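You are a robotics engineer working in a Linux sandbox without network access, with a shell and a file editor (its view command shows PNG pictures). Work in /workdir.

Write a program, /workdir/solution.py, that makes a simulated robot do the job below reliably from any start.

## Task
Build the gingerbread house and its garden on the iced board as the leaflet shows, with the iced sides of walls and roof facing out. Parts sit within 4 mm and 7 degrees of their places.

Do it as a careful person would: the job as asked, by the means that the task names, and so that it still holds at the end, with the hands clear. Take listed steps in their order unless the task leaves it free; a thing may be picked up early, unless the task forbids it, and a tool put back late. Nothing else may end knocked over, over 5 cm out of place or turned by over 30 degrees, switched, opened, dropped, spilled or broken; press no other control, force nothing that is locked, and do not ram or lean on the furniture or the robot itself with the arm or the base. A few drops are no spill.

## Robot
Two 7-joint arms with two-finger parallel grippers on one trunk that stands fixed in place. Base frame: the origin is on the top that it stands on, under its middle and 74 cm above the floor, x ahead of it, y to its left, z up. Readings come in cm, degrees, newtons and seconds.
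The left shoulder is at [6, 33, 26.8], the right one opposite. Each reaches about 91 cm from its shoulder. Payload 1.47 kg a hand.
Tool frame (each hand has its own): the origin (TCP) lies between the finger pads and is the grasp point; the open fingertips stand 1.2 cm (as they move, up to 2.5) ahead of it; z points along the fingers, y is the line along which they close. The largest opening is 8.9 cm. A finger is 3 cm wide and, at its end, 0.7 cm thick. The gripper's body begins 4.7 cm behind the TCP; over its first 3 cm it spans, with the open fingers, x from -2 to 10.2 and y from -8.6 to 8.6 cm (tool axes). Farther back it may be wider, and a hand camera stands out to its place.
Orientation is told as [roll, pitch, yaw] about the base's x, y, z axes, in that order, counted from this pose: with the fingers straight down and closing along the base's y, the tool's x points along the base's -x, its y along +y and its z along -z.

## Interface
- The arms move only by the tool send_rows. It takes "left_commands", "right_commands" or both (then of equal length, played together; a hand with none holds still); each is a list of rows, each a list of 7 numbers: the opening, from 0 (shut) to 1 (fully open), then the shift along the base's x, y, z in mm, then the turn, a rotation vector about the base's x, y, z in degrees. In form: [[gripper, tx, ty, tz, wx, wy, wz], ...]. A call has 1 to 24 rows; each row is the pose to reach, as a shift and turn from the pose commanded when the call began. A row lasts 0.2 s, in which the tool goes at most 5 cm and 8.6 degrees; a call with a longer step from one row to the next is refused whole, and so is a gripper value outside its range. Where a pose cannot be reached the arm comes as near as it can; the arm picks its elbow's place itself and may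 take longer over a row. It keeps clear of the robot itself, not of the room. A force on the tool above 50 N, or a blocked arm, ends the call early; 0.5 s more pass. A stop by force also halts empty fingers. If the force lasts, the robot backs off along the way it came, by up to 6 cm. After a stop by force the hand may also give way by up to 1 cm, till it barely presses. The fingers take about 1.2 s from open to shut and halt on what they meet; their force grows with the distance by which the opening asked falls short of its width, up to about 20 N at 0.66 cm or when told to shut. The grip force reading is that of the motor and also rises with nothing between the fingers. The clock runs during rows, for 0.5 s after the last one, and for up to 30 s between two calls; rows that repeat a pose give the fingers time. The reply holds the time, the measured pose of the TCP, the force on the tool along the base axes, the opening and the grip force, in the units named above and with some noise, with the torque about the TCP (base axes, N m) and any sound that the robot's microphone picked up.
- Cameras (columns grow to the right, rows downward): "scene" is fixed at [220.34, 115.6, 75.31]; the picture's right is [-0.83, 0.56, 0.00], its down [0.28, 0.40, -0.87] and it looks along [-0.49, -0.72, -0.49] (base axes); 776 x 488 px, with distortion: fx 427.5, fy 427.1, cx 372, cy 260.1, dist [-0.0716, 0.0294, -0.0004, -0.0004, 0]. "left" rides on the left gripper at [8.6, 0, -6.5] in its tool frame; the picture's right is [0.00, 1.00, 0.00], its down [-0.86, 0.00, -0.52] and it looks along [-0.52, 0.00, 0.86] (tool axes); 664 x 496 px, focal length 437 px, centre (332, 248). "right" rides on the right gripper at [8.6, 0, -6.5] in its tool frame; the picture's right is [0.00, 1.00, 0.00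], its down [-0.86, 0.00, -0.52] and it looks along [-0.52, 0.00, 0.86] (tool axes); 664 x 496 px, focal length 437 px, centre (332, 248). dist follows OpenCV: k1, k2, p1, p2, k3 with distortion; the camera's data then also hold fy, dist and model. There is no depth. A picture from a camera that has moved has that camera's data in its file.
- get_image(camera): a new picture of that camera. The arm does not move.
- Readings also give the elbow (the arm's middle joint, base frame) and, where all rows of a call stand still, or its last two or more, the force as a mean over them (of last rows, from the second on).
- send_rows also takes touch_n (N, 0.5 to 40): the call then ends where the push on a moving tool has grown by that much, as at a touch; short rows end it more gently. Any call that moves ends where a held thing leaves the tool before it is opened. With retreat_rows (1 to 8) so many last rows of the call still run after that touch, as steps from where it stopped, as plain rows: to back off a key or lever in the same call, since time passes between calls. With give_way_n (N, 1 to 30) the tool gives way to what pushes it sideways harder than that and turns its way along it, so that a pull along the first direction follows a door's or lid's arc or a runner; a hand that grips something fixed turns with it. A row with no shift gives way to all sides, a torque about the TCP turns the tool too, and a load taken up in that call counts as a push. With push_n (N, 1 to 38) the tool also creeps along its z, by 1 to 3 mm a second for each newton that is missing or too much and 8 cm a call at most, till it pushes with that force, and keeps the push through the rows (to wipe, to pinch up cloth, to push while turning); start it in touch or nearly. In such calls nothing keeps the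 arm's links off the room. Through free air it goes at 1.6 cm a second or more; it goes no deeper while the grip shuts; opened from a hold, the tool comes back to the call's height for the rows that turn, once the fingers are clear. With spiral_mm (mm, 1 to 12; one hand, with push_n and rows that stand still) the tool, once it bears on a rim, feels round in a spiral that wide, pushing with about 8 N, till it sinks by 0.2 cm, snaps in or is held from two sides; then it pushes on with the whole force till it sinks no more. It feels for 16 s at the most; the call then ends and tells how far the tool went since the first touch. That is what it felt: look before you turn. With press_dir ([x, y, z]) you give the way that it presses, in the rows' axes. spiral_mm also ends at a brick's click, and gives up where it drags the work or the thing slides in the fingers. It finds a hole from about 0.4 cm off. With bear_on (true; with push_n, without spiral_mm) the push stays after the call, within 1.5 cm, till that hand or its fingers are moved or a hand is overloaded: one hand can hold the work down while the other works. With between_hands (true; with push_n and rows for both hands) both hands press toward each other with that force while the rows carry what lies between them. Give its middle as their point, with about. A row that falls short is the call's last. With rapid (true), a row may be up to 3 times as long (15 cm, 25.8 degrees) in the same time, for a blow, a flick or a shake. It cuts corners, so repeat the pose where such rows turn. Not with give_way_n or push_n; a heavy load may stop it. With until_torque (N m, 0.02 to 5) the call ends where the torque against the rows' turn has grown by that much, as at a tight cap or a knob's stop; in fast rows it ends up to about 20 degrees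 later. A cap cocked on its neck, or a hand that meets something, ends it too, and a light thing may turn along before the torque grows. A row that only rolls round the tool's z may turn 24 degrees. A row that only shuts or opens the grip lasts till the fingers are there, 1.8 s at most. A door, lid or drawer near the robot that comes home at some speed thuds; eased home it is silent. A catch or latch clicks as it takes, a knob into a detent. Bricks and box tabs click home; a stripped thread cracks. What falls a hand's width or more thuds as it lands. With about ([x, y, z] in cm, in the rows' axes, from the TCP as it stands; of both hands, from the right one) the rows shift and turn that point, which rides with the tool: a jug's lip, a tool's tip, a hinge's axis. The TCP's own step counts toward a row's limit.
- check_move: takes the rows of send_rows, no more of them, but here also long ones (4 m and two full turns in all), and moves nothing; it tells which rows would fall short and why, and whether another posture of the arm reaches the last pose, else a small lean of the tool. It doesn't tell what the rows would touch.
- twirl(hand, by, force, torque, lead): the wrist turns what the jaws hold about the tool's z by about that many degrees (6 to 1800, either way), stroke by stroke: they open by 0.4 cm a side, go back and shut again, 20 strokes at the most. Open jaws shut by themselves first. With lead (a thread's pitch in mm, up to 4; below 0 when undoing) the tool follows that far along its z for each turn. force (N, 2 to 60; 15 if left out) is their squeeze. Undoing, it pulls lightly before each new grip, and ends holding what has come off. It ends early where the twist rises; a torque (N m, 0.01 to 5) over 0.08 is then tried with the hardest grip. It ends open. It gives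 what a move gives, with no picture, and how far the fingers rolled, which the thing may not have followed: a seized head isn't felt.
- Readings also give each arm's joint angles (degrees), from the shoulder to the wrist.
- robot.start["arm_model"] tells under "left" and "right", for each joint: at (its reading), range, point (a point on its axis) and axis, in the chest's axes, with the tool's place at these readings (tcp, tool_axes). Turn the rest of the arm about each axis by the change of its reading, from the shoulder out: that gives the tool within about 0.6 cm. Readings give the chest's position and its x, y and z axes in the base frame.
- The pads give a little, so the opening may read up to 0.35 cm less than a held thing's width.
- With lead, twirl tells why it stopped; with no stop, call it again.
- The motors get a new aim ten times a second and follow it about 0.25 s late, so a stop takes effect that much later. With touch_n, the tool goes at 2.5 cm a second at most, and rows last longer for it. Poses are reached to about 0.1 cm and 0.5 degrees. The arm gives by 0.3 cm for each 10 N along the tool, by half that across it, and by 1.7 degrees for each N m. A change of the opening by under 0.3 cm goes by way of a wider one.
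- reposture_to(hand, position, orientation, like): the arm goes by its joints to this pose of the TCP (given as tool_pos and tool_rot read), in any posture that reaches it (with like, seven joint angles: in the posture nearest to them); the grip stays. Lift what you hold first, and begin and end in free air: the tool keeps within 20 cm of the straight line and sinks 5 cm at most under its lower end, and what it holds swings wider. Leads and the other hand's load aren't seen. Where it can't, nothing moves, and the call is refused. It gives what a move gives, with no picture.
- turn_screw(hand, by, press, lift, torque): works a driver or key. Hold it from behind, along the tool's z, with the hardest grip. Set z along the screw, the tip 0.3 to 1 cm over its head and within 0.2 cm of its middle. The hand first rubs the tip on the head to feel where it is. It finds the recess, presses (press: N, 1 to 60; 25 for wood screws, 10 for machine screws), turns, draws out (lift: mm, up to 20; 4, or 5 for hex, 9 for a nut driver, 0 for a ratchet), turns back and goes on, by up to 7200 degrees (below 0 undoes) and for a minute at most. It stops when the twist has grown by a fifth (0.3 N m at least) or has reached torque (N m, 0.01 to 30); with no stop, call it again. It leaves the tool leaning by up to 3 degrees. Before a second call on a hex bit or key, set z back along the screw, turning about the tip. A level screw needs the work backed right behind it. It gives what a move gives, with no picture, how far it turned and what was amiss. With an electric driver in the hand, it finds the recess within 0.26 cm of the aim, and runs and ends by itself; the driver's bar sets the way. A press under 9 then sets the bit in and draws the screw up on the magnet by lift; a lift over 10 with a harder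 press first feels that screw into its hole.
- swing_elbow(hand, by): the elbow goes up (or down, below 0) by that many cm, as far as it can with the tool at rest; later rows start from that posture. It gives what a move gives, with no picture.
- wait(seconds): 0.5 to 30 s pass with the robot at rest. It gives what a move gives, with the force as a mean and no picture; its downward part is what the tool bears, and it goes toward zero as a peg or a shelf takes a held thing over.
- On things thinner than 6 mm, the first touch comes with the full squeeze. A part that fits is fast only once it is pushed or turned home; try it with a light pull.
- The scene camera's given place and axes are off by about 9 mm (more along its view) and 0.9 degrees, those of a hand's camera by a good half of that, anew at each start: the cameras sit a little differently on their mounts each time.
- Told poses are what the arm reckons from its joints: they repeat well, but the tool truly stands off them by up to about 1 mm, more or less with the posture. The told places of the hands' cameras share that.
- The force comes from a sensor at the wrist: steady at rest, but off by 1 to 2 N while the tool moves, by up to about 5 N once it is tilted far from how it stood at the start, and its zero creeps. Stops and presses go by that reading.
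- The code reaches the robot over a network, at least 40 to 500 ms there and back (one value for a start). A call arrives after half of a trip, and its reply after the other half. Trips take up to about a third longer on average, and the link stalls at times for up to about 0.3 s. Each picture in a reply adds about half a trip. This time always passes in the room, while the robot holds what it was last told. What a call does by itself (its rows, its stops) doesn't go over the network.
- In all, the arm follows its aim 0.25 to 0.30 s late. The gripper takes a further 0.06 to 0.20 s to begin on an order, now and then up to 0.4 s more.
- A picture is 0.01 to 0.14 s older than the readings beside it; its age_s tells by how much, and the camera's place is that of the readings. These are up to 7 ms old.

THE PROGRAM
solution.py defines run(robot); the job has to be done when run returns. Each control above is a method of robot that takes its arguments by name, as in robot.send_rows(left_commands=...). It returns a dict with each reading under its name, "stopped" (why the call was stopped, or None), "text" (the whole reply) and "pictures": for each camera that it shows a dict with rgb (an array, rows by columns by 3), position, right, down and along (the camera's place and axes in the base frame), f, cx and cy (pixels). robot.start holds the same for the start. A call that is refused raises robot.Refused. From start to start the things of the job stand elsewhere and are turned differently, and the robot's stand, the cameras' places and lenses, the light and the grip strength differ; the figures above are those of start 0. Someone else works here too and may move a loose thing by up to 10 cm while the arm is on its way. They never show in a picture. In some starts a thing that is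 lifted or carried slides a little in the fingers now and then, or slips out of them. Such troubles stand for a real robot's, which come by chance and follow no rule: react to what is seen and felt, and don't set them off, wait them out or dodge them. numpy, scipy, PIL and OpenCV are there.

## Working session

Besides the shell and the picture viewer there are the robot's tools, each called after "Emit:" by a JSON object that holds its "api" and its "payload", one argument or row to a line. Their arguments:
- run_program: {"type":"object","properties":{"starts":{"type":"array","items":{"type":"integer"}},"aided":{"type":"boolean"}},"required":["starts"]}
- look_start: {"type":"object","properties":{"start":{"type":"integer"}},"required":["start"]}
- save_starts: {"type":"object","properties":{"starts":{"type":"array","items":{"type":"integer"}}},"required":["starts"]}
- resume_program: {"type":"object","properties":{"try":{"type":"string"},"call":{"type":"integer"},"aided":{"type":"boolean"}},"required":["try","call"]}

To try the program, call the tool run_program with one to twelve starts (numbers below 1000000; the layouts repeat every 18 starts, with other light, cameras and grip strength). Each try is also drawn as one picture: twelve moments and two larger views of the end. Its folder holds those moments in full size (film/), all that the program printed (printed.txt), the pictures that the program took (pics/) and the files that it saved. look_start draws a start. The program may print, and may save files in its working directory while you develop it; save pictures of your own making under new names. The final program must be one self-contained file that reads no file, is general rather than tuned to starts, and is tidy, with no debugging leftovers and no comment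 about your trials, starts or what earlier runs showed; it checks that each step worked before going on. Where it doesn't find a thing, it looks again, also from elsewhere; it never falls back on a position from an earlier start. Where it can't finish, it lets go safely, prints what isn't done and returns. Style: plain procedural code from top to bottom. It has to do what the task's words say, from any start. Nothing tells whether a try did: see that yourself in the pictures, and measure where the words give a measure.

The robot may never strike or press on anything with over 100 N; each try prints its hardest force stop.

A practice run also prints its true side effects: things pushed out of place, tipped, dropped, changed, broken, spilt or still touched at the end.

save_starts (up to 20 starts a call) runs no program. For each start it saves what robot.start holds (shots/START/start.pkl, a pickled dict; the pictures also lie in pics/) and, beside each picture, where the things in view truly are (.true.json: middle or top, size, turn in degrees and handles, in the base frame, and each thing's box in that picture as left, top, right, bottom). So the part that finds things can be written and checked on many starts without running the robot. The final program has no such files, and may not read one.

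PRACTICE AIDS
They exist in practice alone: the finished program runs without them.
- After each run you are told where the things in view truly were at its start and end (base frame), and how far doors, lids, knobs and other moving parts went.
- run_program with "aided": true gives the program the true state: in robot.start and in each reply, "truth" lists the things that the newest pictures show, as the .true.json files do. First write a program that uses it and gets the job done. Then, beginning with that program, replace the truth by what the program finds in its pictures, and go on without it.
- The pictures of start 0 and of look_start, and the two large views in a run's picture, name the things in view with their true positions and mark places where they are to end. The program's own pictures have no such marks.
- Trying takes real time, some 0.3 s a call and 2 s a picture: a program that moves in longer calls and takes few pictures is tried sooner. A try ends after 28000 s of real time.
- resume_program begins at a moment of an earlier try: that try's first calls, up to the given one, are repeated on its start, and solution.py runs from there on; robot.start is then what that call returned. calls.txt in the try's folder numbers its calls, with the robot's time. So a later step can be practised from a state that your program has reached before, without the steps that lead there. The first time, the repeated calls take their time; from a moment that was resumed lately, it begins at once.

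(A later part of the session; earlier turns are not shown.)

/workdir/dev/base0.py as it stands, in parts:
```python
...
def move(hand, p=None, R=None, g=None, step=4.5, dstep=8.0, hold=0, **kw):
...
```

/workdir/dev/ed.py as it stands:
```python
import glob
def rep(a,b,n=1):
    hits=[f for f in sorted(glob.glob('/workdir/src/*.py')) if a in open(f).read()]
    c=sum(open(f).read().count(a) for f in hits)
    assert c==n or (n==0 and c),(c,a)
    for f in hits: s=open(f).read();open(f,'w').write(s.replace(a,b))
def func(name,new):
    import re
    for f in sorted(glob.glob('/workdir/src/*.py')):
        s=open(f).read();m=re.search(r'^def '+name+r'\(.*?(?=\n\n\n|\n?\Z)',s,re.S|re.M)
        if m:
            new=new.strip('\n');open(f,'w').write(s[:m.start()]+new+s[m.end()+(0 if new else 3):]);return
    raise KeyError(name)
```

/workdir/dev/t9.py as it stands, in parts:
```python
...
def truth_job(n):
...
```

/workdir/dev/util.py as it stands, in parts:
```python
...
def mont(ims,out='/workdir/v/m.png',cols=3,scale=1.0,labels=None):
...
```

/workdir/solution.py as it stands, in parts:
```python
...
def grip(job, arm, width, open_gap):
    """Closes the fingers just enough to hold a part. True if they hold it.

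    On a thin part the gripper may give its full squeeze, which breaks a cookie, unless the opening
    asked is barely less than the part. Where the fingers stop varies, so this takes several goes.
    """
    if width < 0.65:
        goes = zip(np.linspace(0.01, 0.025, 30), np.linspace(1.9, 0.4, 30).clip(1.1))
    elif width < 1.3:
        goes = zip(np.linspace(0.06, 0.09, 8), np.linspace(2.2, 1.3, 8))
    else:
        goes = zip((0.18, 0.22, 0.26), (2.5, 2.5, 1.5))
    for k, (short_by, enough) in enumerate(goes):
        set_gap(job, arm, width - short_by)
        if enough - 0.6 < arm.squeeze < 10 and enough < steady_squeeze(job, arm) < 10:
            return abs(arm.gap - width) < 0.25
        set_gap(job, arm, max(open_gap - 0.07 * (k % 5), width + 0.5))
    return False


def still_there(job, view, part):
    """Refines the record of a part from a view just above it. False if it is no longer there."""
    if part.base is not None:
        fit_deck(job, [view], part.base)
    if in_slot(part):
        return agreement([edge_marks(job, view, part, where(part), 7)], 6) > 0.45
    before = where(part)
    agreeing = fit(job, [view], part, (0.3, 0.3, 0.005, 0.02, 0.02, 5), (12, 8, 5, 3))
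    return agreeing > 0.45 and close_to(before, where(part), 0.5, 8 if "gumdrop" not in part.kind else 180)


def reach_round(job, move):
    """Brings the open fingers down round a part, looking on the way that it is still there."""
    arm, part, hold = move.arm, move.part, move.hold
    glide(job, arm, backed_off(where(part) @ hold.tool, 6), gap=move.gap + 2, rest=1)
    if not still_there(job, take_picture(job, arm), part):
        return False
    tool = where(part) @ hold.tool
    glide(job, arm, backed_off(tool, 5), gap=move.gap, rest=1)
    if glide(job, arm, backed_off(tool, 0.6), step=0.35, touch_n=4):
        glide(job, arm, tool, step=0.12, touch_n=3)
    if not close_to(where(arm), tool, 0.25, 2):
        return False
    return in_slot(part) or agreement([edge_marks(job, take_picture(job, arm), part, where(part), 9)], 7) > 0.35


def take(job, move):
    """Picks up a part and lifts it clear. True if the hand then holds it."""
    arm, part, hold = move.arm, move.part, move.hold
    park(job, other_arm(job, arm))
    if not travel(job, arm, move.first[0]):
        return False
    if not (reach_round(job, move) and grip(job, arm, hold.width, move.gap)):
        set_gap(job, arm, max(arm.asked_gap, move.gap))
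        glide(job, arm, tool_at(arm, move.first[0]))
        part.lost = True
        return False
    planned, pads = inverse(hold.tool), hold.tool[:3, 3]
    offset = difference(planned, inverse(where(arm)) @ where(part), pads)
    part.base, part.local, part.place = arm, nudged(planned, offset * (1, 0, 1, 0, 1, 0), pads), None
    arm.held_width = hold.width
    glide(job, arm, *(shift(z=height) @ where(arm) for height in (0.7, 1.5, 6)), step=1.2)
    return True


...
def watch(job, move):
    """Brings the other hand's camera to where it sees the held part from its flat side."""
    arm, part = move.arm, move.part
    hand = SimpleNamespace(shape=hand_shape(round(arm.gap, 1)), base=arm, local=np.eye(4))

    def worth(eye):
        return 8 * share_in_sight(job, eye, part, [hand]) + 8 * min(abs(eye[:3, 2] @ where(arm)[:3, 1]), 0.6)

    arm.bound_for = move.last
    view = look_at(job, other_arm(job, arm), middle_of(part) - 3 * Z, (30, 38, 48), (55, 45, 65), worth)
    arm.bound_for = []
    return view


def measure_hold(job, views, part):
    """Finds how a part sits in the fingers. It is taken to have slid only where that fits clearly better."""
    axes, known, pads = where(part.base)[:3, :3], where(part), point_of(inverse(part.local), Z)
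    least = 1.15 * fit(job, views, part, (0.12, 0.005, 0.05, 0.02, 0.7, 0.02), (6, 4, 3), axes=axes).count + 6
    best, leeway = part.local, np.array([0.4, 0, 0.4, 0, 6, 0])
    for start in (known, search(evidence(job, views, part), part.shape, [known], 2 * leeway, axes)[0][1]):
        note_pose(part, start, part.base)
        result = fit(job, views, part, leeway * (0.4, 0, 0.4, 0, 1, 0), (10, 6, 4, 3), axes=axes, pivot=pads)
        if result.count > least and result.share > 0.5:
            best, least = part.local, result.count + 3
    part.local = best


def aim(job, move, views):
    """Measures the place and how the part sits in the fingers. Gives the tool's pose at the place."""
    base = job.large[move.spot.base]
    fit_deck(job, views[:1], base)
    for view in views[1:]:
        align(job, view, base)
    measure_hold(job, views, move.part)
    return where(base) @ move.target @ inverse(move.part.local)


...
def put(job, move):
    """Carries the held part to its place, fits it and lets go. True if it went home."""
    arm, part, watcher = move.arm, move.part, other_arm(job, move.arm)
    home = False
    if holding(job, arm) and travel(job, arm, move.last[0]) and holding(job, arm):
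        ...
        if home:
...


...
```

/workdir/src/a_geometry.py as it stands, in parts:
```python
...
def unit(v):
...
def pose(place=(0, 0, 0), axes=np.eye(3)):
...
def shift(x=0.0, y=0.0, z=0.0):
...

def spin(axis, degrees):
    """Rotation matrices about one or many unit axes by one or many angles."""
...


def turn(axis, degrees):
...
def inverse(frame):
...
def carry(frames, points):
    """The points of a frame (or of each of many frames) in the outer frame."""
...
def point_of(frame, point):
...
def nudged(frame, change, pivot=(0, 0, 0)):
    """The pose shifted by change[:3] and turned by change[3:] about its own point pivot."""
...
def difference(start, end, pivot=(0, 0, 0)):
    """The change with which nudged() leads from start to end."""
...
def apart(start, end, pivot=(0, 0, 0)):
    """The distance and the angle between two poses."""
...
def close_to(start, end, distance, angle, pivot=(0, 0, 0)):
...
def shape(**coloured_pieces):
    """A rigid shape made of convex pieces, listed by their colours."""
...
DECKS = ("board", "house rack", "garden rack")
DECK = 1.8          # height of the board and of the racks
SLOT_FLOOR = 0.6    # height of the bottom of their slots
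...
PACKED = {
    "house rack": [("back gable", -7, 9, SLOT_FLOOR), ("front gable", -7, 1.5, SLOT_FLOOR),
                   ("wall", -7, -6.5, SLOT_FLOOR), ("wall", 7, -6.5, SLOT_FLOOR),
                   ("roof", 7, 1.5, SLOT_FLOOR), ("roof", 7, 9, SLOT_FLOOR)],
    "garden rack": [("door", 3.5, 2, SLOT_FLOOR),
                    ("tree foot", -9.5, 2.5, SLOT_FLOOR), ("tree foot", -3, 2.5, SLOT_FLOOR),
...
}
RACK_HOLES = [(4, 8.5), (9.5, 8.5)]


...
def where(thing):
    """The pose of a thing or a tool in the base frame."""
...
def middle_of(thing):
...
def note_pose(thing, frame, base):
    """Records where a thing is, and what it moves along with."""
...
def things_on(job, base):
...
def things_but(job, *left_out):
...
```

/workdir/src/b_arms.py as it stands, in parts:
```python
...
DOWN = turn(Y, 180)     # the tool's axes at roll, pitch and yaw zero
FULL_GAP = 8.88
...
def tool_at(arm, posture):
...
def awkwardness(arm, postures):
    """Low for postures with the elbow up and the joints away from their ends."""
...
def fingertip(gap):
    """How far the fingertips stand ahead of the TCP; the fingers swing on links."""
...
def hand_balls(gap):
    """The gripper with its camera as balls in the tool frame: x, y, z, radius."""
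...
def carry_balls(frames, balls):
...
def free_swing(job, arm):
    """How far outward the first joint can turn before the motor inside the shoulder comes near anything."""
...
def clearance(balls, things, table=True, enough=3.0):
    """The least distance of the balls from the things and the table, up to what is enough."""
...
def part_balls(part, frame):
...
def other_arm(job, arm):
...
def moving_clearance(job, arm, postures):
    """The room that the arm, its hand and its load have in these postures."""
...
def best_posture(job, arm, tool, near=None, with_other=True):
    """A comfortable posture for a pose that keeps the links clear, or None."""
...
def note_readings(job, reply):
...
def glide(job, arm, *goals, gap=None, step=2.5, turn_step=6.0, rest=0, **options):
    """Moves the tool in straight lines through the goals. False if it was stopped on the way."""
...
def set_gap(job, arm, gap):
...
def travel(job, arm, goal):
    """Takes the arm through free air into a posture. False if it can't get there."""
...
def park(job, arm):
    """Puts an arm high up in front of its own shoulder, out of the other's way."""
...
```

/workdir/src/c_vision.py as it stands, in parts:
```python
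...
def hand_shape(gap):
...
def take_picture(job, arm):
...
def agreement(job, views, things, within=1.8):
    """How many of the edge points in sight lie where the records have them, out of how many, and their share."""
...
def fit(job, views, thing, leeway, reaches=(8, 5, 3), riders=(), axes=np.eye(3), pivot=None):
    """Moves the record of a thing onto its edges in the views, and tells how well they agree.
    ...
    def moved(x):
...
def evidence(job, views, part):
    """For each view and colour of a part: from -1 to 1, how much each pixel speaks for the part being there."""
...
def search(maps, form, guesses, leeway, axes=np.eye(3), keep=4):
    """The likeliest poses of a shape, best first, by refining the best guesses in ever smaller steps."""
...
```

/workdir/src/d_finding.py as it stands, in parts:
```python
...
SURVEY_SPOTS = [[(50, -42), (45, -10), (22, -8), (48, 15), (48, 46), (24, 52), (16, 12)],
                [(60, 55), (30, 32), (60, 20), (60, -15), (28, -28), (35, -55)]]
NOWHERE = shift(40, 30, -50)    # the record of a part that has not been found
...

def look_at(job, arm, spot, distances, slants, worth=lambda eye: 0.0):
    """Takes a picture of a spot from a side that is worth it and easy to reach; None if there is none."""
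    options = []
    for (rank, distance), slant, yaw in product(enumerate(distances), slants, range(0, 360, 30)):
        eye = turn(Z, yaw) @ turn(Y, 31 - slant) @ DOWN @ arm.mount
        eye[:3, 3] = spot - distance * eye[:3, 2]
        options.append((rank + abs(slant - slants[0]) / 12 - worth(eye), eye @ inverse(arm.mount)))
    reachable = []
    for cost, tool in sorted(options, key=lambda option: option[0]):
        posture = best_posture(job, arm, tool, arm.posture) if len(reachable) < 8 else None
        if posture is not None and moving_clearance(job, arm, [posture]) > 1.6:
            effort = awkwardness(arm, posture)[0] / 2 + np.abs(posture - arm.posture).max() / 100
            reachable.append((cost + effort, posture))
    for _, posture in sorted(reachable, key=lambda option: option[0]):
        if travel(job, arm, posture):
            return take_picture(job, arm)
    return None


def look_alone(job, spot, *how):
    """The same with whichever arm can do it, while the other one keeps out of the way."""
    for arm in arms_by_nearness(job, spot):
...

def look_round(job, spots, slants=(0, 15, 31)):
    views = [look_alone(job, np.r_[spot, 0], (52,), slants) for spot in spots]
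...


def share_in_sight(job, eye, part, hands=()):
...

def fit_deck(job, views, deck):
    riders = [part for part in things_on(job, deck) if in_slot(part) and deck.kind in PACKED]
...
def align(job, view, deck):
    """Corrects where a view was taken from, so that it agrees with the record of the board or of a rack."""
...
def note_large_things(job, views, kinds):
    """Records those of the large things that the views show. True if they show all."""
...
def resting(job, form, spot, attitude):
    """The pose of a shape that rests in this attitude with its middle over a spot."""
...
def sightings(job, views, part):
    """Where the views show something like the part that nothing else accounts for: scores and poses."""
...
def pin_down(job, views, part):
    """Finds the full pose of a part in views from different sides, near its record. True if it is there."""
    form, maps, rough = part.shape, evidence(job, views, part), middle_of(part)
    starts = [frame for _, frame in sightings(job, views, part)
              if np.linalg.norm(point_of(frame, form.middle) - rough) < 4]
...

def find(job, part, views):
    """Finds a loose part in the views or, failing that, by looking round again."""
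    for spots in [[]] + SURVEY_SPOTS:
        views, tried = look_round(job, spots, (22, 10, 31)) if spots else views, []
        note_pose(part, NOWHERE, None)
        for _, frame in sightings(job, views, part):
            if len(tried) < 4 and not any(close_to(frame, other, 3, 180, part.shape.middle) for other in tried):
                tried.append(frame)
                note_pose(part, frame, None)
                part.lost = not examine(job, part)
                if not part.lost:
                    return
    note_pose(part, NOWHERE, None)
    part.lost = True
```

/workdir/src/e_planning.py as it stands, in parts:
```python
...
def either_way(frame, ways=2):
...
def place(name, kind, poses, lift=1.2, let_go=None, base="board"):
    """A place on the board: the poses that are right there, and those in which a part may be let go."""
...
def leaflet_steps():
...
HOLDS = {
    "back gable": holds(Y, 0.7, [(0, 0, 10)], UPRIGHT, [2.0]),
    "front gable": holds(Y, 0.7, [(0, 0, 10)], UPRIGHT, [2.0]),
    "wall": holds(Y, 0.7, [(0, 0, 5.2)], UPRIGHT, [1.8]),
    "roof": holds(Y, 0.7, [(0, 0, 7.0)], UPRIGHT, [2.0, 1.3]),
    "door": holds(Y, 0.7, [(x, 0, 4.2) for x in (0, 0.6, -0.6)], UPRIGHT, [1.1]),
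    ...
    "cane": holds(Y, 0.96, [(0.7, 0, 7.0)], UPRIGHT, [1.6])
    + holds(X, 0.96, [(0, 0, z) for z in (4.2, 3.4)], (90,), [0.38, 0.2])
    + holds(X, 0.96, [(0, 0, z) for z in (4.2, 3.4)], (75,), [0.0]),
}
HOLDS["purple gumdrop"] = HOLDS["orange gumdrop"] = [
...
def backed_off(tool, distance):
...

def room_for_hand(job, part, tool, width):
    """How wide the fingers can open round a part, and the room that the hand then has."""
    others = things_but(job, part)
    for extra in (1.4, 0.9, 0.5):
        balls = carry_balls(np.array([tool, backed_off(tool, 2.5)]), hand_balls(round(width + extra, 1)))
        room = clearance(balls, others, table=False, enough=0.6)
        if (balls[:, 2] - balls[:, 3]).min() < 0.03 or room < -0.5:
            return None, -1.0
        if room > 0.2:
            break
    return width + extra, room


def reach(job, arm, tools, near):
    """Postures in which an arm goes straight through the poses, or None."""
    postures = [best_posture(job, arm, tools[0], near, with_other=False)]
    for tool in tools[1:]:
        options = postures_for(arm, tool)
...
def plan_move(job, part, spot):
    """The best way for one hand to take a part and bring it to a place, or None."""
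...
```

```bash
cd /workdir && cat > /tmp/e2.py <<'EOF'
exec(open('dev/ed.py').read())
func('look_at', '''
def look_at(job, arm, spot, distances, slants, worth=lambda eye: 0.0):
    """Takes a picture of a spot from a side that is worth it and easy to reach; None if there is none."""
    options = []
    for (rank, distance), slant, yaw in product(enumerate(distances), slants, range(0, 360, 20)):
        eye = turn(Z, yaw) @ turn(Y, 31 - slant) @ DOWN @ arm.mount
        eye[:3, 3] = spot - distance * eye[:3, 2]
        cost = rank + abs(slant - slants[0]) / 12 - worth(eye)
        options += [(cost + abs(roll) / 40, eye @ turn(Z, roll) @ inverse(arm.mount))
                    for roll in ((0, 60, -60) if slant > 40 else (0,))]
    reachable = []
    for cost, tool in sorted(options, key=lambda option: option[0]):
        posture = best_posture(job, arm, tool, arm.posture) if len(reachable) < 12 else None
        if posture is not None and moving_clearance(job, arm, [posture]) > 1.6:
            effort = awkwardness(arm, posture)[0] / 2 + np.abs(posture - arm.posture).max() / 100
            reachable.append((cost + effort, posture))
    for _, posture in sorted(reachable, key=lambda option: option[0]):
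        if travel(job, arm, posture):
            return take_picture(job, arm)
    return None
''')
func('in_slot', '''
def stands_in_deck(part):
    return getattr(part.base, "kind", None) in DECKS and part.local[2, 2] > 0.95 and part.local[2, 3] < DECK - 0.5


def in_slot(part):
    """Whether a flat part stands in a slot of a rack or of the board, which fixes its pose there."""
    return stands_in_deck(part) and part.shape.high[1] < 0.4
''')
func('examine', '''
def look_closely(job, part):
    """Views of a part from two sides, as far as they can be had."""
    views = []

    def worth(eye):
        spread = min([np.linalg.norm(eye[:3, 2] - view.eye[:3, 2]) for view in views] + [0.7])
        return 8 * share_in_sight(job, eye, part) + 12 * spread

    for _ in range(2):
        views += filter(None, [look_alone(job, middle_of(part), (25, 33, 42), (25, 12, 38), worth)])
    return views
''')
rep('''    form, maps, rough = part.shape, evidence(job, views, part), middle_of(part)
''','''    if len(views) < 2:
        return False
    form, maps, rough = part.shape, evidence(job, views, part), middle_of(part)
''')
func('find', '''
def find(job, part, views):
    """Finds a loose part in the views or, failing that, by looking round again. True if it is found."""
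    for spots in [[]] + SURVEY_SPOTS:
        views, tried = look_round(job, spots, (22, 10, 31)) if spots else views, []
        note_pose(part, NOWHERE, None)
        for _, frame in sightings(job, views, part):
            if len(tried) < 4 and not any(close_to(frame, other, 3, 180, part.shape.middle) for other in tried):
                tried.append(frame)
                note_pose(part, frame, None)
                if pin_down(job, look_closely(job, part), part):
                    return True
    note_pose(part, NOWHERE, None)
    return False


def find_deck_again(job, deck):
    """Looks for the board or a rack round about its record, in case it was moved."""
    views = look_round(job, [middle_of(deck)[:2] + (0, aside) for aside in (-7, 7)])
    if fit_deck(job, views, deck) < 0.4 and note_large_things(job, views, [deck.kind]):
        fit_deck(job, views, deck, (1.5, 1.5, 0.02, 0.01, 0.01, 3), (14, 8, 5, 3))


def find_again(job, part):
    """Looks for a part whose record is in doubt: where it was, then round about. True if it is found."""
    if getattr(part.base, "kind", None) in DECKS:
        find_deck_again(job, part.base)
    spot, views = middle_of(part), look_closely(job, part)
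    if in_slot(part) and agreement(job, views, [part], 4).share > 0.5:
        return True
    note_pose(part, where(part), None)
    return pin_down(job, views, part) or find(job, part, look_round(job, [spot[:2]]))
''')
func('fit_deck', '''
def fit_deck(job, views, deck, leeway=(0.3, 0.3, 0.08, 0.05, 0.05, 0.7), reaches=(8, 5, 3)):
    """Refines the record of the board or of a rack, and tells which share of its edges is in place."""
    riders = [part for part in things_on(job, deck) if in_slot(part) and deck.kind in PACKED]
    return fit(job, views, deck, leeway, reaches, riders).share
''')
func('holds', '''
def holds(closing, width, points, leans, depths, cost=0.0, ahead=-Z):
    """Ways to hold a part: the tool's pose in the part's frame, the width between the fingers and a cost.

    The fingers close along an axis, lean about it from pointing ahead, and reach past a point by a depth.
    Earlier entries of the lists are the better ones.
    """
    result = []
    for (a, point), (b, lean), (c, depth) in product(enumerate(points), enumerate(leans), enumerate(depths)):
        for angle, flip in product({lean, -lean}, (1, -1)):
            along = spin(closing, angle) @ ahead
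            axes = np.transpose([np.cross(flip * closing, along), flip * closing, along])
            result.append(SimpleNamespace(tool=pose(point + (depth - fingertip(width)) * along, axes), width=width,
                                          cost=cost + 0.5 * (a + b + c)))
    return result
''')
rep('''    + holds(X, 0.96, [(0, 0, z) for z in (4.2, 3.4)], (90,), [0.38, 0.2])
    + holds(X, 0.96, [(0, 0, z) for z in (4.2, 3.4)], (75,), [0.0]),
''','''    + holds(X, 0.96, [(0, 0, z) for z in (4.2, 3.4, 2.2, 1.0)], (90,), [0.38, 0.2])
    + holds(X, 0.96, [(0, 0, z) for z in (4.2, 3.4)], (75,), [0.0])
    + holds(Z, 7.97, [(x, 0, 4.05) for x in (0.6, 1.2, 0.0)], (90,), [0.38], 1.0, X),
''')
func('room_for_hand', '''
def room_for_hand(job, part, tool, width):
    """How wide the fingers can open round a part, and the room that the hand has there, open or shut."""
    def room_at(gap, tools):
        balls = carry_balls(np.array(tools), hand_balls(round(gap, 1)))
        if (balls[:, 2] - balls[:, 3]).min() < 0.03:
            return -1.0
        return clearance(balls, things_but(job, part), table=False, enough=0.6)

    shut = room_at(width, [tool])
    for extra in (1.4, 0.9, 0.5):
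        gap = min(width + extra, FULL_GAP)
        room = min(shut, room_at(gap, [tool, backed_off(tool, 2.5)])) if shut > -0.2 else shut
        if room >= min(shut, 0.2):
            break
    return gap, room
''')
EOF
python3 /tmp/e2.py
cat > src/f_handling.py <<'EOF'
# ---------------------------------------------------------------- taking a part

def steady_squeeze(job, arm):
    readings = [arm.squeeze]
    for _ in range(2):
        note_readings(job, job.robot.wait(seconds=0.5))
        readings.append(arm.squeeze)
    return np.mean(readings)


def holding(job, arm):
    return arm.gap > arm.held_width - 0.35 and (arm.squeeze > 1.0 or steady_squeeze(job, arm) > 0.5)


def grip(job, move):
    """Closes the fingers just enough to hold a part. True if they hold it.

    On a thin part the gripper may give its full squeeze, which breaks a cookie, unless the opening
    asked is barely less than the part. Where the fingers stop varies, so this takes several goes.
    """
    arm, width, most = move.arm, move.hold.width, 10
    if move.part.kind == "cane":
        goes, most = [(0.45, 3.0)] * 2, np.inf
    elif width < 0.65:
        goes = zip(np.linspace(0.01, 0.025, 30), np.linspace(1.9, 0.4, 30).clip(1.1))
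    elif width < 1.3:
        goes = zip(np.linspace(0.06, 0.09, 8), np.linspace(2.2, 1.3, 8))
    else:
        goes = zip((0.18, 0.22, 0.26), (2.5, 2.5, 1.5))
    for k, (short_by, enough) in enumerate(goes):
        set_gap(job, arm, width - short_by)
        if enough - 0.6 < arm.squeeze < most and enough < steady_squeeze(job, arm) < most:
            return abs(arm.gap - width) < 0.3
        set_gap(job, arm, max(move.gap - 0.07 * (k % 5), width + 0.5))
    return False


def still_there(job, view, part):
    """Refines the record of a part from a view just above it. False if it is no longer there."""
    if part.base is not None:
        fit_deck(job, [view], part.base)
    if in_slot(part):
        seen = agreement(job, [view], [part], 4)
        return seen.share > 0.4 or seen.sought < 15
    before = where(part)
    if part.kind == "cane" and before[2, 2] > 0.95:
        seen = fit(job, [view], part, (0.03, 0.03, 0.01, 3, 3, 6), (12, 8, 5, 3), pivot=Z)
    else:
        seen = fit(job, [view], part, (0.3, 0.3, 0.005, 0.02, 0.02, 5 * ("gumdrop" not in part.kind)), (10, 6, 4, 3))
    return seen.share > 0.45 and close_to(before, where(part), 0.6, 12, part.shape.middle)


def reach_round(job, move):
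    """Brings the open fingers down round a part, looking on the way that it is still there."""
    arm, part, hold = move.arm, move.part, move.hold
    glide(job, arm, backed_off(where(part) @ hold.tool, 6), gap=move.gap + 2, rest=1)
    if not still_there(job, take_picture(job, arm), part):
        return False
    tool = where(part) @ hold.tool
    glide(job, arm, backed_off(tool, 5), gap=move.gap, rest=1)
    if glide(job, arm, backed_off(tool, 0.6), step=0.35, touch_n=4):
        glide(job, arm, tool, step=0.12, touch_n=3)
    if not close_to(where(arm), tool, 0.25, 2):
        return False
    if in_slot(part):
        return True
    seen = agreement(job, [take_picture(job, arm)], [part], 4)
    return seen.share > 0.3 or seen.sought < 15


def take(job, move):
    """Picks up a part and lifts it clear. True if the hand then holds it."""
    arm, part, hold = move.arm, move.part, move.hold
    park(job, other_arm(job, arm))
    if not travel(job, arm, move.first[0]):
        return False
    if not (reach_round(job, move) and grip(job, move)):
        set_gap(job, arm, max(arm.asked_gap, move.gap))
        glide(job, arm, tool_at(arm, move.first[0]))
        part.lost = True
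        return False
    planned, pads = inverse(hold.tool), hold.tool[:3, 3]
    way_out = where(part)[:3, 2] if where(part)[2, 2] > 0.95 else Z
    offset = difference(planned, inverse(where(arm)) @ where(part), pads)
    part.base, part.local, part.place = arm, nudged(planned, offset * (1, 0, 1, 0, 1, 0), pads), None
    arm.held_width = hold.width
    glide(job, arm, *(pose(height * way_out) @ where(arm) for height in (0.7, 1.5, 6)), step=1.2)
    return True


# ---------------------------------------------------------------- placing a part

FEELING_ROUND = 0.07 * np.array([(0, 0), (0, 0), (0, 1), (0, -1), (1, 0), (-1, 0), (1, 1), (-1, -1), (1, -1), (-1, 1),
                                 (0, 2), (0, -2), (2, 0), (-2, 0)])


def watch(job, move):
    """Brings the other hand's camera to where it sees the held part from its flat side."""
    arm, part = move.arm, move.part
    hand = SimpleNamespace(shape=hand_shape(round(arm.gap, 1)), base=arm, local=np.eye(4))

    def worth(eye):
        return 16 * min(share_in_sight(job, eye, part, [hand]), 0.3) + 12 * min(abs(eye[:3, 2] @ where(arm)[:3, 1]), 0.8)

    arm.bound_for = move.last
    view = look_at(job, other_arm(job, arm), middle_of(part) - 3 * Z, (29, 23, 38, 48), (55, 45, 65), worth)
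    arm.bound_for = []
    return view


def measure_hold(job, views, part):
    """Finds how a part sits in the fingers. It is taken to have slid only where that fits clearly better."""
    axes, known, pads = where(part.base)[:3, :3], where(part), point_of(inverse(part.local), Z)
    plain = fit(job, views, part, (0.12, 0, 0.05, 0, 0.7, 0), (6, 4, 3), axes=axes)
    best, least, leeway = part.local, plain.count + 6, np.array([0.4, 0, 0.4, 0, 6, 0])
    for start in (known, search(evidence(job, views, part), part.shape, [known], 2 * leeway, axes)[0][1]):
        note_pose(part, start, part.base)
        result = fit(job, views, part, leeway * (0.4, 0, 0.4, 0, 1, 0), (10, 6, 4, 3), axes=axes, pivot=pads)
        if result.count > least and result.share > max(plain.share + 0.1, 0.5):
            best, least = part.local, result.count + 3
    part.local = best


def aim(job, move, views):
    """Measures the place and how the part sits in the fingers. Gives the tool's pose at the place."""
    base = job.large[move.spot.base]
    fit_deck(job, views[:1], base)
    for view in views[1:]:
        align(job, view, base)
    measure_hold(job, views, move.part)
    return where(base) @ move.target @ inverse(move.part.local)


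def line_up(job, part, tool):
    """Brings the held part exactly over its place; the arm moves in steps of a millimetre, so it takes a few goes."""
    for tolerance in np.linspace(0.025, 0.07, 8):
        glide(job, part.base, tool, step=0.3, touch_n=3)
        if np.abs(difference(where(part), tool @ part.local)[:3] @ tool[:3, :2]).max() < tolerance:
            return


def push_home(job, move, tool):
    """Lowers the part into its place until it bears. True if the hand got down, False if it met the rim."""
    arm, lift = move.arm, move.spot.lift
    glide(job, arm, shift(z=move.hover) @ tool)
    if not glide(job, arm, shift(z=lift + 0.5) @ tool, step=0.4, touch_n=3):
        return False
    line_up(job, move.part, shift(z=lift + 0.25) @ tool)
    for force in (1.2, 2.0, 3.0):
        glide(job, arm, at_height(where(arm), tool[2, 3] - 0.15), step=0.1, touch_n=force)
        if not 0.2 < where(arm)[2, 3] - tool[2, 3] < lift - 0.35:
            break
    return where(arm)[2, 3] - tool[2, 3] < 0.3


def insert(job, move, views):
    """Fits the held part into its place, measuring anew from above after each miss. True once it is in."""
    arm, part, above, doubted = move.arm, move.part, where(move.arm), None
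    for along, aside in FEELING_ROUND:
        tool, held = aim(job, move, views), part.local
        if room_for_hand(job, part, tool, move.hold.width)[1] < -0.15:
            return False
        across = unit(tool[:3, 1] * (1, 1, 0))
        if push_home(job, move, pose(along * np.cross(across, Z) + aside * across) @ tool) and holding(job, arm):
            seen = aim(job, move, look_anew(job, views)) if doubted is None else doubted
            part.local, doubted = held, tool
            if close_to(seen @ held, tool @ held, 0.35, 5, part.shape.middle):
                return True
        glide(job, arm, at_height(where(arm), tool[2, 3] + move.hover), above, step=1.2)
        if not holding(job, arm):
            return False
        views = look_anew(job, views)
    return False


def put(job, move):
    """Carries the held part to its place, fits it and lets go. True if it went home."""
    arm, part, home = move.arm, move.part, False
    if holding(job, arm) and travel(job, arm, move.last[0]) and holding(job, arm):
        views = [view for view in (watch(job, move), take_picture(job, arm))[::-1] if view is not None]
        home = insert(job, move, views)
    if home:
        set_gap(job, arm, move.release)
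        part.base = job.large[move.spot.base]
        part.local = min(move.spot.poses, key=lambda frame: sum(apart(frame, move.target)))
        glide(job, arm, backed_off(where(arm), 2.5), step=0.3)
        glide(job, arm, backed_off(where(arm), 5))
        move.views = look_anew(job, views)
    elif not holding(job, arm):
        note_pose(part, resting(job, part.shape, middle_of(part), turn(X, 90)), None)
        part.lost = True
    park(job, other_arm(job, arm))
    return home
EOF
cat > /tmp/e3.py <<'EOF'
exec(open('dev/ed.py').read())
rep('''def spin(axis''','''def at_height(frame, height):
    return shift(z=height - frame[2, 3]) @ frame


def spin(axis''')
rep('''def look_round(job''','''def look_anew(job, views):
    return [take_picture(job, view.arm) for view in views]


def look_round(job''')
EOF
python3 /tmp/e3.py
```

```text
(no output)
```

```bash
cd /workdir && cat > /tmp/e4.py <<'EOF'
exec(open('dev/ed.py').read())
rep('''    for tolerance in np.linspace(0.025, 0.07, 8):
        glide(job, part.base, tool, step=0.3, touch_n=3)
        if np.abs(difference(where(part), tool @ part.local)[:3] @ tool[:3, :2]).max() < tolerance:''','''    for tolerance in np.linspace(0.03, 0.08, 8):
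        glide(job, part.base, tool, step=0.3, touch_n=3)
        if np.hypot(*difference(where(part), tool @ part.local)[:2]) < tolerance:''')
s=open('src/e_planning.py').read().rstrip('\n')
s+='''


def stands(part):
    """Places on the racks where a part can stand upright for a new grip."""
    if part.kind == "cane":
        return [place("rack", part.kind, either_way(shift(x, y, SLOT_FLOOR), 12), base="garden rack")
                for x, y in RACK_HOLES]
    slots = [(rack, spot) for rack, parts in PACKED.items() for kind, *spot in parts if kind == part.kind]
    return [place("rack", part.kind, either_way(pose(spot), 8 if spot[2] == DECK else 2), DECK - spot[2], base=rack)
            for rack, spot in slots or FREE_SPOTS]


def lay_bys(part):
    """Places on the racks where a part can lie for a new grip."""
    lying = [shift(z=part.shape.high[1]) @ turn(X, side) @ pose(-part.shape.middle) for side in (90, -90)]
    return [place("rack", part.kind, [frame @ side for frame in either_way(pose(spot), 8) for side in lying], 0, base=rack)
            for rack, spot in FREE_SPOTS]


def first_move(job, part, spots):
    return next(filter(None, (plan_move(job, part, spot) for spot in spots)), None)


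def leading_to(job, part, spots, goals):
    """The places, cut down to those poses from which the part can go on to one of the goals."""
    for spot in spots:
        known, poses = (part.base, part.local), []
        for frame in spot.poses:
            part.base, part.local = job.large[spot.base], frame
            poses += [frame] * bool(first_move(job, part, goals))
        part.base, part.local = known
        if poses:
            yield place(spot.name, spot.kind, poses, spot.lift, base=spot.base)


def plan_way(job, part, goals):
    """The first move of a way to one of the goals, with up to two changes of grip; None if there is none."""
    move = first_move(job, part, goals)
    if move is None:
        upright = list(leading_to(job, part, stands(part), goals))
        move = first_move(job, part, upright) or first_move(job, part, leading_to(job, part, lay_bys(part), upright))
    return move
'''
open('src/e_planning.py','w').write(s)
rep('''RACK_HOLES = [(4, 8.5), (9.5, 8.5)]
''','''RACK_HOLES = [(9.5, 8.5), (4, 8.5)]     # the garden rack's holes for the canes
FREE_SPOTS = [("garden rack", (9.5, 1, DECK)), ("house rack", (0, -2.5, DECK)), ("garden rack", (-4, 0, DECK))]
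''')
EOF
python3 /tmp/e4.py
cat > dev/t10.py <<'EOF'
exec(open('dev/t9.py').read().split("if __name__")[0])
def built(n,upto='cane'):
    job=truth_job(n)
    for a in job.arms: a.swing=free_swing(job,a)
    for s in leaflet_steps():
        if s.kind==upto: break
        part=[p for p in job.things if p.kind==s.kind and p.place is None][0]
        note_pose(part,where(job.board)@s.poses[0],job.board);part.place=s
    return job
def topview(job,label):
    im=np.full((250,400,3),200,np.uint8);f=lambda P:np.c_[200-P[:,1]*3,235-P[:,0]*3].round().astype(np.int32)
    col=dict(white=(255,255,255),wood=(230,170,100),dark=(90,90,90),brown=(140,70,10),candy=(255,0,0),green=(0,130,0),red=(150,0,0),purple=(130,0,200),orange=(255,120,0))
    for t in job.things:
        for p in t.shape.pieces: cv2.fillConvexPoly(im,cv2.convexHull(f(carry(where(t),p.corners))),(170,190,255) if t.kind=='leaflet' else col[p.colour])
    for a in job.arms: cv2.circle(im,tuple(f(a.points[:1])[0].tolist()),19,(0,0,0),1)
    return im
if __name__=='__main__':
  for n in map(int,sys.argv[1:]):
    job=built(n);out=[]
    for s in [s for s in leaflet_steps() if s.kind=='cane']:
        for _ in range(4):
            t=time.time();m=next(filter(None,(plan_way(job,c,[s]) for c in job.things if c.kind=='cane' and c.place is None)),None)
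            if m is None: out.append(f'NONE {time.time()-t:.0f}s');break
            out.append(f"{m.arm.hand[0]} w{m.hold.width:.0f} c{m.hold.cost} t{m.total:.1f}>{m.spot.base[:1]}{'' if m.spot.lift else '_'} {time.time()-t:.0f}s")
            m.part.base,m.part.local=job.large[m.spot.base],m.target
            if m.spot is s: m.part.place=s;out.append('|');break
    print(n,' '.join(out),flush=True)
EOF
timeout 550 python3 dev/t10.py 0 1 2 3 4 5 6 7 8 & timeout 550 python3 dev/t10.py 9 10 11 12 13 14 15 16 17 > /tmp/o2; wait; cat /tmp/o2
```

```text
0 l w1 c0.5 t4.5>g_ 21s l w1 c0.0 t6.3>g 3s l w1 c0.0 t1.3>b 0s | l w1 c0.0 t4.7>g 5s l w1 c1.0 t2.7>b 0s |
1 l w1 c0.0 t4.6>g 3s l w1 c0.0 t1.1>b 0s | l w1 c0.0 t5.0>g 4s l w1 c0.0 t1.5>b 0s |
2 l w8 c1.0 t3.3>g_ 14s l w1 c0.0 t2.6>g 3s l w1 c0.0 t0.8>b 0s | l w1 c0.0 t3.3>g 3s l w1 c0.0 t1.0>b 0s |
3 l w1 c0.0 t1.2>g 3s l w1 c0.0 t0.7>b 0s | l w1 c0.0 t1.5>g 4s l w1 c0.0 t1.2>b 0s |
4 l w1 c0.0 t1.7>g 3s l w1 c0.0 t0.8>b 0s | l w1 c0.0 t2.2>g 3s l w1 c0.0 t1.1>b 0s |
5 l w1 c1.0 t6.5>g_ 22s l w1 c0.0 t3.1>g 3s l w1 c0.0 t0.7>b 0s | l w1 c0.0 t1.3>g 3s l w1 c0.0 t1.1>b 0s |
6 l w1 c0.0 t2.9>g 3s l w1 c0.0 t0.6>b 0s | l w1 c0.0 t1.8>g 3s l w1 c0.0 t0.7>b 0s |
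7 l w1 c0.0 t1.4>g 3s l w1 c0.0 t0.7>b 0s | NONE 47s
8 NONE 160s NONE 123s
9 l w1 c0.0 t2.8>g 3s l w1 c0.0 t1.0>b 0s | l w1 c0.5 t6.2>g_ 23s l w1 c0.0 t6.6>g 4s l w1 c0.0 t1.4>b 0s |
10 l w1 c0.5 t2.5>g 2s l w1 c0.0 t0.7>b 0s | l w1 c0.0 t3.5>g 3s l w1 c0.0 t1.1>b 0s |
11 l w1 c2.0 t4.2>g_ 14s l w1 c0.0 t4.3>g 3s l w1 c0.0 t1.2>b 0s | l w1 c0.0 t3.7>g 3s l w1 c0.0 t0.6>b 0s |
12 l w1 c0.0 t1.2>g 3s l w1 c0.0 t0.7>b 0s | l w1 c0.0 t1.6>g 3s l w1 c0.0 t1.1>b 0s |
13 l w8 c1.5 t5.0>g_ 14s l w1 c0.5 t3.9>g 3s l w1 c0.0 t1.1>b 0s | l w1 c0.0 t1.1>g 3s l w1 c0.0 t0.7>b 0s |
14 l w1 c0.0 t2.6>g 51s r w1 c0.0 t1.6>b 44s | NONE 56s
15 l w1 c0.0 t3.1>g 3s l w1 c0.0 t0.7>b 0s | l w1 c0.5 t5.9>g_ 23s l w1 c0.5 t5.5>g 3s l w1 c0.0 t1.0>b 0s |
16 l w1 c0.0 t1.5>g 3s l w1 c0.0 t1.0>b 0s | l w1 c0.0 t1.2>g 3s l w1 c0.0 t0.7>b 0s |
17 l w1 c0.0 t2.2>g 3s l w1 c0.0 t1.1>b 0s | l w1 c0.5 t3.3>g_ 18s l w1 c0.0 t3.4>b 0s |
```

```bash
cd /workdir && tail -55 src/e_planning.py | head -20 && cat > dev/t14.py <<'EOF'
exec(open('dev/t10.py').read().split("\nif __name__")[0])
ims=[]
for n in map(int,sys.argv[1:]):
    job=built(n);ims.append(cv2.resize(topview(job,n),None,fx=2,fy=2))
    for c in [t for t in job.things if t.kind=='cane']:
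        W=[(h,*room_for_hand(job,c,where(c)@h.tool,h.width)) for h in HOLDS['cane'] if (where(c)@h.tool)[2,2]<-.3]
        print(n,middle_of(c),round(yaw(where(c))),' '.join(f"w{h.width:.0f}c{h.cost}:{r:.2f}"+''.join(a.hand[0] for a in job.arms if r>-.3 and reach(job,a,[backed_off(where(c)@h.tool,6),where(c)@h.tool],a.posture)) for h,g,r in W))
        for k in DECKS:
            L=inverse(where(job.large[k]))@where(c);print('   ',k,point_of(L,(0,0,0)),point_of(L,(0,0,8)),point_of(L,(2.06,0,6.6)),round(clearance(part_balls(c,where(c)),[job.large[k]],table=False),2))
mont(ims,cols=2,scale=1,labels=sys.argv[1:])
EOF
python3 dev/t14.py 7 8 14; grep -A24 -E '^== (7|8|14)\b' v/summ.txt | grep -E '==|cane'
```

```text
            options.append(dict(cost=cost, hold=hold, gap=gap, release=release, target=target, hover=hover))
    best, arms = None, [part.base] if in_hand(part) else job.arms
    for option, arm in product(sorted(options, key=lambda option: option["cost"]), arms):
        if best is not None and option["cost"] + 1 > best.total:
            break
        taking, placing = where(part) @ option["hold"].tool, base @ option["target"] @ option["hold"].tool
        first = [arm.posture] * 2 if in_hand(part) else reach(job, arm, [backed_off(taking, 6), taking], arm.posture)
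        last = first and reach(job, arm, [shift(z=option["hover"] + 3) @ placing, placing], first[0])
        if last:
            total = option["cost"] + awkwardness(arm, [first[1], last[1]]).sum() / 2
            if best is None or total < best.total:
                best = SimpleNamespace(**option, total=total, arm=arm, part=part, spot=spot, first=first, last=last)
    return best


def stands(part):
    """Places on the racks where a part can stand upright for a new grip."""
    if part.kind == "cane":
        return [place("rack", part.kind, either_way(shift(x, y, SLOT_FLOOR), 12), base="garden rack")
                for x, y in RACK_HOLES]
7 [58.5   9.9   0.48] 110 w1c0.0:0.60l w1c0.0:0.60l w1c0.5:0.60l w1c0.5:0.60l w1c0.5:0.28l w1c0.5:0.60l w1c1.0:0.46l w1c1.0:0.60l w1c1.0:0.50l w1c1.0:0.60l w1c1.5:0.60l w1c1.5:0.60l w1c1.5:0.37l w1c1.5:0.60l w1c2.0:0.50l w1c2.0:0.60l w1c0.0:0.60l w1c0.0:0.60l w1c0.5:0.60l w1c0.5:0.60l w8c1.0:0.07l w8c1.0:0.07l w8c1.5:-0.13l w8c1.5:-0.13l w8c2.0:0.28l w8c2.0:0.28l
    board [ 10.56 -12.04   0.48] [ 13.3  -19.56   0.48] [ 14.76 -17.54   0.48] 1.92
    house rack [40.6  -7.81  0.48] [ 43.08 -15.42   0.48] [ 44.6  -13.45   0.48] 3.0
    garden rack [-19.16 -12.31   0.48] [-15.53 -19.44   0.48] [-14.33 -17.25   0.48] 3.0
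7 [44.7  10.7   0.48] -144 w1c0.0:-0.50 w1c0.0:-0.44 w1c0.5:-0.50 w1c0.5:-0.47 w1c0.5:-0.90 w1c0.5:-0.90 w1c1.0:-0.84 w1c1.0:-0.81 w1c1.0:-0.90 w1c1.0:-0.90 w1c1.5:-0.84 w1c1.5:-0.81 w1c1.5:-0.90 w1c1.5:-0.90 w1c2.0:-0.84 w1c2.0:-0.81 w1c0.0:-0.46 w1c0.0:-0.46 w1c0.5:-0.87 w1c0.5:-0.87 w8c1.0:-0.89 w8c1.0:-0.89 w8c1.5:-0.89 w8c1.5:-0.89 w8c2.0:-0.89 w8c2.0:-0.89
    board [11.02 -4.9   0.48] [17.49 -0.2   0.48] [15.15  0.64  0.48] -0.87
    house rack [41.31 -0.69  0.48] [47.94  3.78  0.48] [45.63  4.71  0.48] 3.0
    garden rack [-19.58  -5.17   0.48] [-13.73   0.29   0.48] [-16.16   0.84   0.48] 0.45
8 [36.3  19.6   0.48] -147 w1c0.0:-0.15lr w1c0.0:-0.15lr w1c0.5:-0.15r w1c0.5:-0.15lr w1c0.5:-0.32 w1c0.5:-0.32 w1c1.0:-0.32 w1c1.0:-0.32 w1c1.0:-0.32 w1c1.0:-0.32 w1c1.5:-0.32 w1c1.5:-0.32 w1c1.5:-0.57 w1c1.5:-0.57 w1c2.0:-0.57 w1c2.0:-0.57 w1c0.0:-0.10lr w1c0.0:-0.10lr w1c0.5:-0.27lr w1c0.5:-0.27lr w8c1.0:-0.83 w8c1.0:-0.79 w8c1.5:-0.89 w8c1.5:-0.89 w8c2.0:-0.39 w8c2.0:-0.39
    board [ 16.62 -15.28   0.48] [ 24.44 -16.94   0.48] [ 23.5  -14.64   0.48] 3.0
    house rack [50.18 -5.39  0.48] [58.18 -5.53  0.48] [56.82 -3.45  0.48] 3.0
    garden rack [-11.99 -12.72   0.48] [ -4.16 -14.38   0.48] [ -5.1  -12.07   0.48] 0.07
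8 [26.7  31.2   0.48] -126 w1c0.0:0.60lr w1c0.0:0.60lr w1c0.5:0.60lr w1c0.5:0.60r w1c0.5:0.60lr w1c0.5:0.60r w1c1.0:0.60r w1c1.0:0.60r w1c1.0:0.60r w1c1.0:0.60lr w1c1.5:0.60r w1c1.5:0.60r w1c1.5:0.60lr w1c1.5:0.60lr w1c2.0:0.60lr w1c2.0:0.60lr w1c0.0:0.60l w1c0.0:0.60l w1c0.5:0.60l w1c0.5:0.60l w8c1.0:0.60lr w8c1.0:0.60r w8c1.5:0.04lr w8c1.5:0.04r w8c2.0:0.60l w8c2.0:0.60r
    board [ 31.94 -18.18   0.48] [ 39.84 -16.93   0.48] [ 38.13 -15.11   0.48] 3.0
    house rack [65.78 -5.32  0.48] [73.29 -2.58  0.48] [71.27 -1.12  0.48] 3.0
    garden rack [  3.33 -15.62   0.48] [ 11.24 -14.36   0.48] [  9.53 -12.55   0.48] 0.56
14 [34.2   3.8   0.48] -19 w1c0.0:-0.50 w1c0.0:-0.50 w1c0.5:-0.41 w1c0.5:-0.41 w1c0.5:-0.27lr w1c0.5:-0.27lr w1c1.0:-0.26lr w1c1.0:-0.26lr w1c1.0:-0.39 w1c1.0:-0.39 w1c1.5:-0.39 w1c1.5:-0.39 w1c1.5:-0.78 w1c1.5:-0.78 w1c2.0:-0.72 w1c2.0:-0.72 w1c0.0:-0.94 w1c0.0:-0.94 w1c0.5:-0.72 w1c0.5:-0.72 w8c1.0:-0.89 w8c1.0:-1.04 w8c1.5:-0.89 w8c1.5:-0.99 w8c2.0:-0.74 w8c2.0:-1.00
    board [22.31 13.85  0.48] [14.79 16.59  0.48] [15.4  14.17  0.48] 3.0
    house rack [55.81 -0.1   0.48] [48.75  3.66  0.48] [49.02  1.18  0.48] 3.0
    garden rack [-8.04 12.44  0.48] [-15.6   15.04   0.48] [-14.95  12.64   0.48] 0.53
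14 [59.8   7.2   0.48] 174 w1c0.0:0.14lr w1c0.0:0.14lr w1c0.5:0.14lr w1c0.5:0.14lr w1c0.5:0.06lr w1c0.5:0.06lr w1c1.0:0.06lr w1c1.0:0.06lr w1c1.0:-0.07lr w1c1.0:-0.07lr w1c1.5:-0.07lr w1c1.5:-0.07lr w1c1.5:-0.19lr w1c1.5:-0.19lr w1c2.0:-0.19lr w1c2.0:-0.19lr w1c0.0:0.17l w1c0.0:0.17l w1c0.5:0.08l w1c0.5:0.08l w8c1.0:-0.21lr w8c1.0:-0.26lr w8c1.5:-0.80 w8c1.5:-0.65 w8c2.0:0.32lr w8c2.0:0.30lr
    board [ 16.96 -11.88   0.48] [ 24.9  -12.86   0.48] [ 23.76 -10.64   0.48] 3.0
    house rack [ 46.94 -24.84   0.48] [ 54.66 -26.91   0.48] [ 53.84 -24.56   0.48] 3.0
    garden rack [-12.93 -13.38   0.48] [ -4.98 -14.22   0.48] [ -6.16 -12.03   0.48] 0.05
== 7 [38.06, 26.31, 30.12] [0.1, 0.0, 0.0] [46.31, -0.85, 29.29] [0.0, -0.1, -0.1] [0.0, -0.0, 26.78] [199.82 159.52  77.41] (488, 776, 3) 436.6 (496, 664, 3) 436.6 [6.0, 33.0, 0.0]
    candy cane [58.5, 9.9, 0.5] [3.2, 1.0, 8.1] 110.0 90 [0.0, 1.0] {}
    candy cane [44.7, 10.7, 1.6] [3.2, 1.0, 8.1] -144.0 70 [-0.4, 3.7] {}
== 8 [41.88, 29.17, 28.77] [0.0, 0.1, 0.0] [45.52, -8.27, 27.39] [0.0, 0.0, 0.1] [0.02, 0.0, 26.81] [101.87 196.8   72.63] (488, 776, 3) 436.6 (496, 664, 3) 436.6 [6.0, 33.0, 0.0]
    candy cane [36.3, 19.6, 0.5] [3.2, 1.0, 8.1] -147.0 90 [0.0, 1.0] {}
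    candy cane [26.7, 31.2, 0.5] [3.2, 1.0, 8.1] -126.0 90 [0.0, 1.0] {}
== 9 [40.27, 47.39, 31.69] [0.0, 0.0, 0.0] [46.29, 0.19, 27.03] [0.0, 0.0, 0.0] [0.0, -0.0, 26.8] [133.53 145.08  76.96] (488, 776, 3) 436.6 (496, 664, 3) 436.6 [6.0, 33.0, 0.0]
== 14 [40.26, 22.81, 28.54] [0.0, 0.0, 0.0] [43.84, -14.81, 24.09] [0.0, -0.1, 0.1] [0.01, 0.01, 26.8] [147.79 157.61  85.35] (488, 776, 3) 436.6 (496, 664, 3) 436.6 [6.0, 33.0, 0.0]
    candy cane [34.2, 3.8, 0.5] [3.2, 1.0, 8.1] -19.0 90 [0.0, 1.0] {}
    candy cane [59.8, 7.2, 0.5] [3.2, 1.0, 8.1] 174.0 90 [0.0, 1.0] {}
== 15 [43.21, 49.84, 24.95] [-0.1, -0.1, 0.0] [46.26, 1.97, 33.71] [0.0, 0.1, -0.2] [0.02, -0.0, 26.8] [115.59 157.    63.85] (488, 776, 3) 436.6 (496, 664, 3) 436.6 [6.0, 33.0, 0.0]
```

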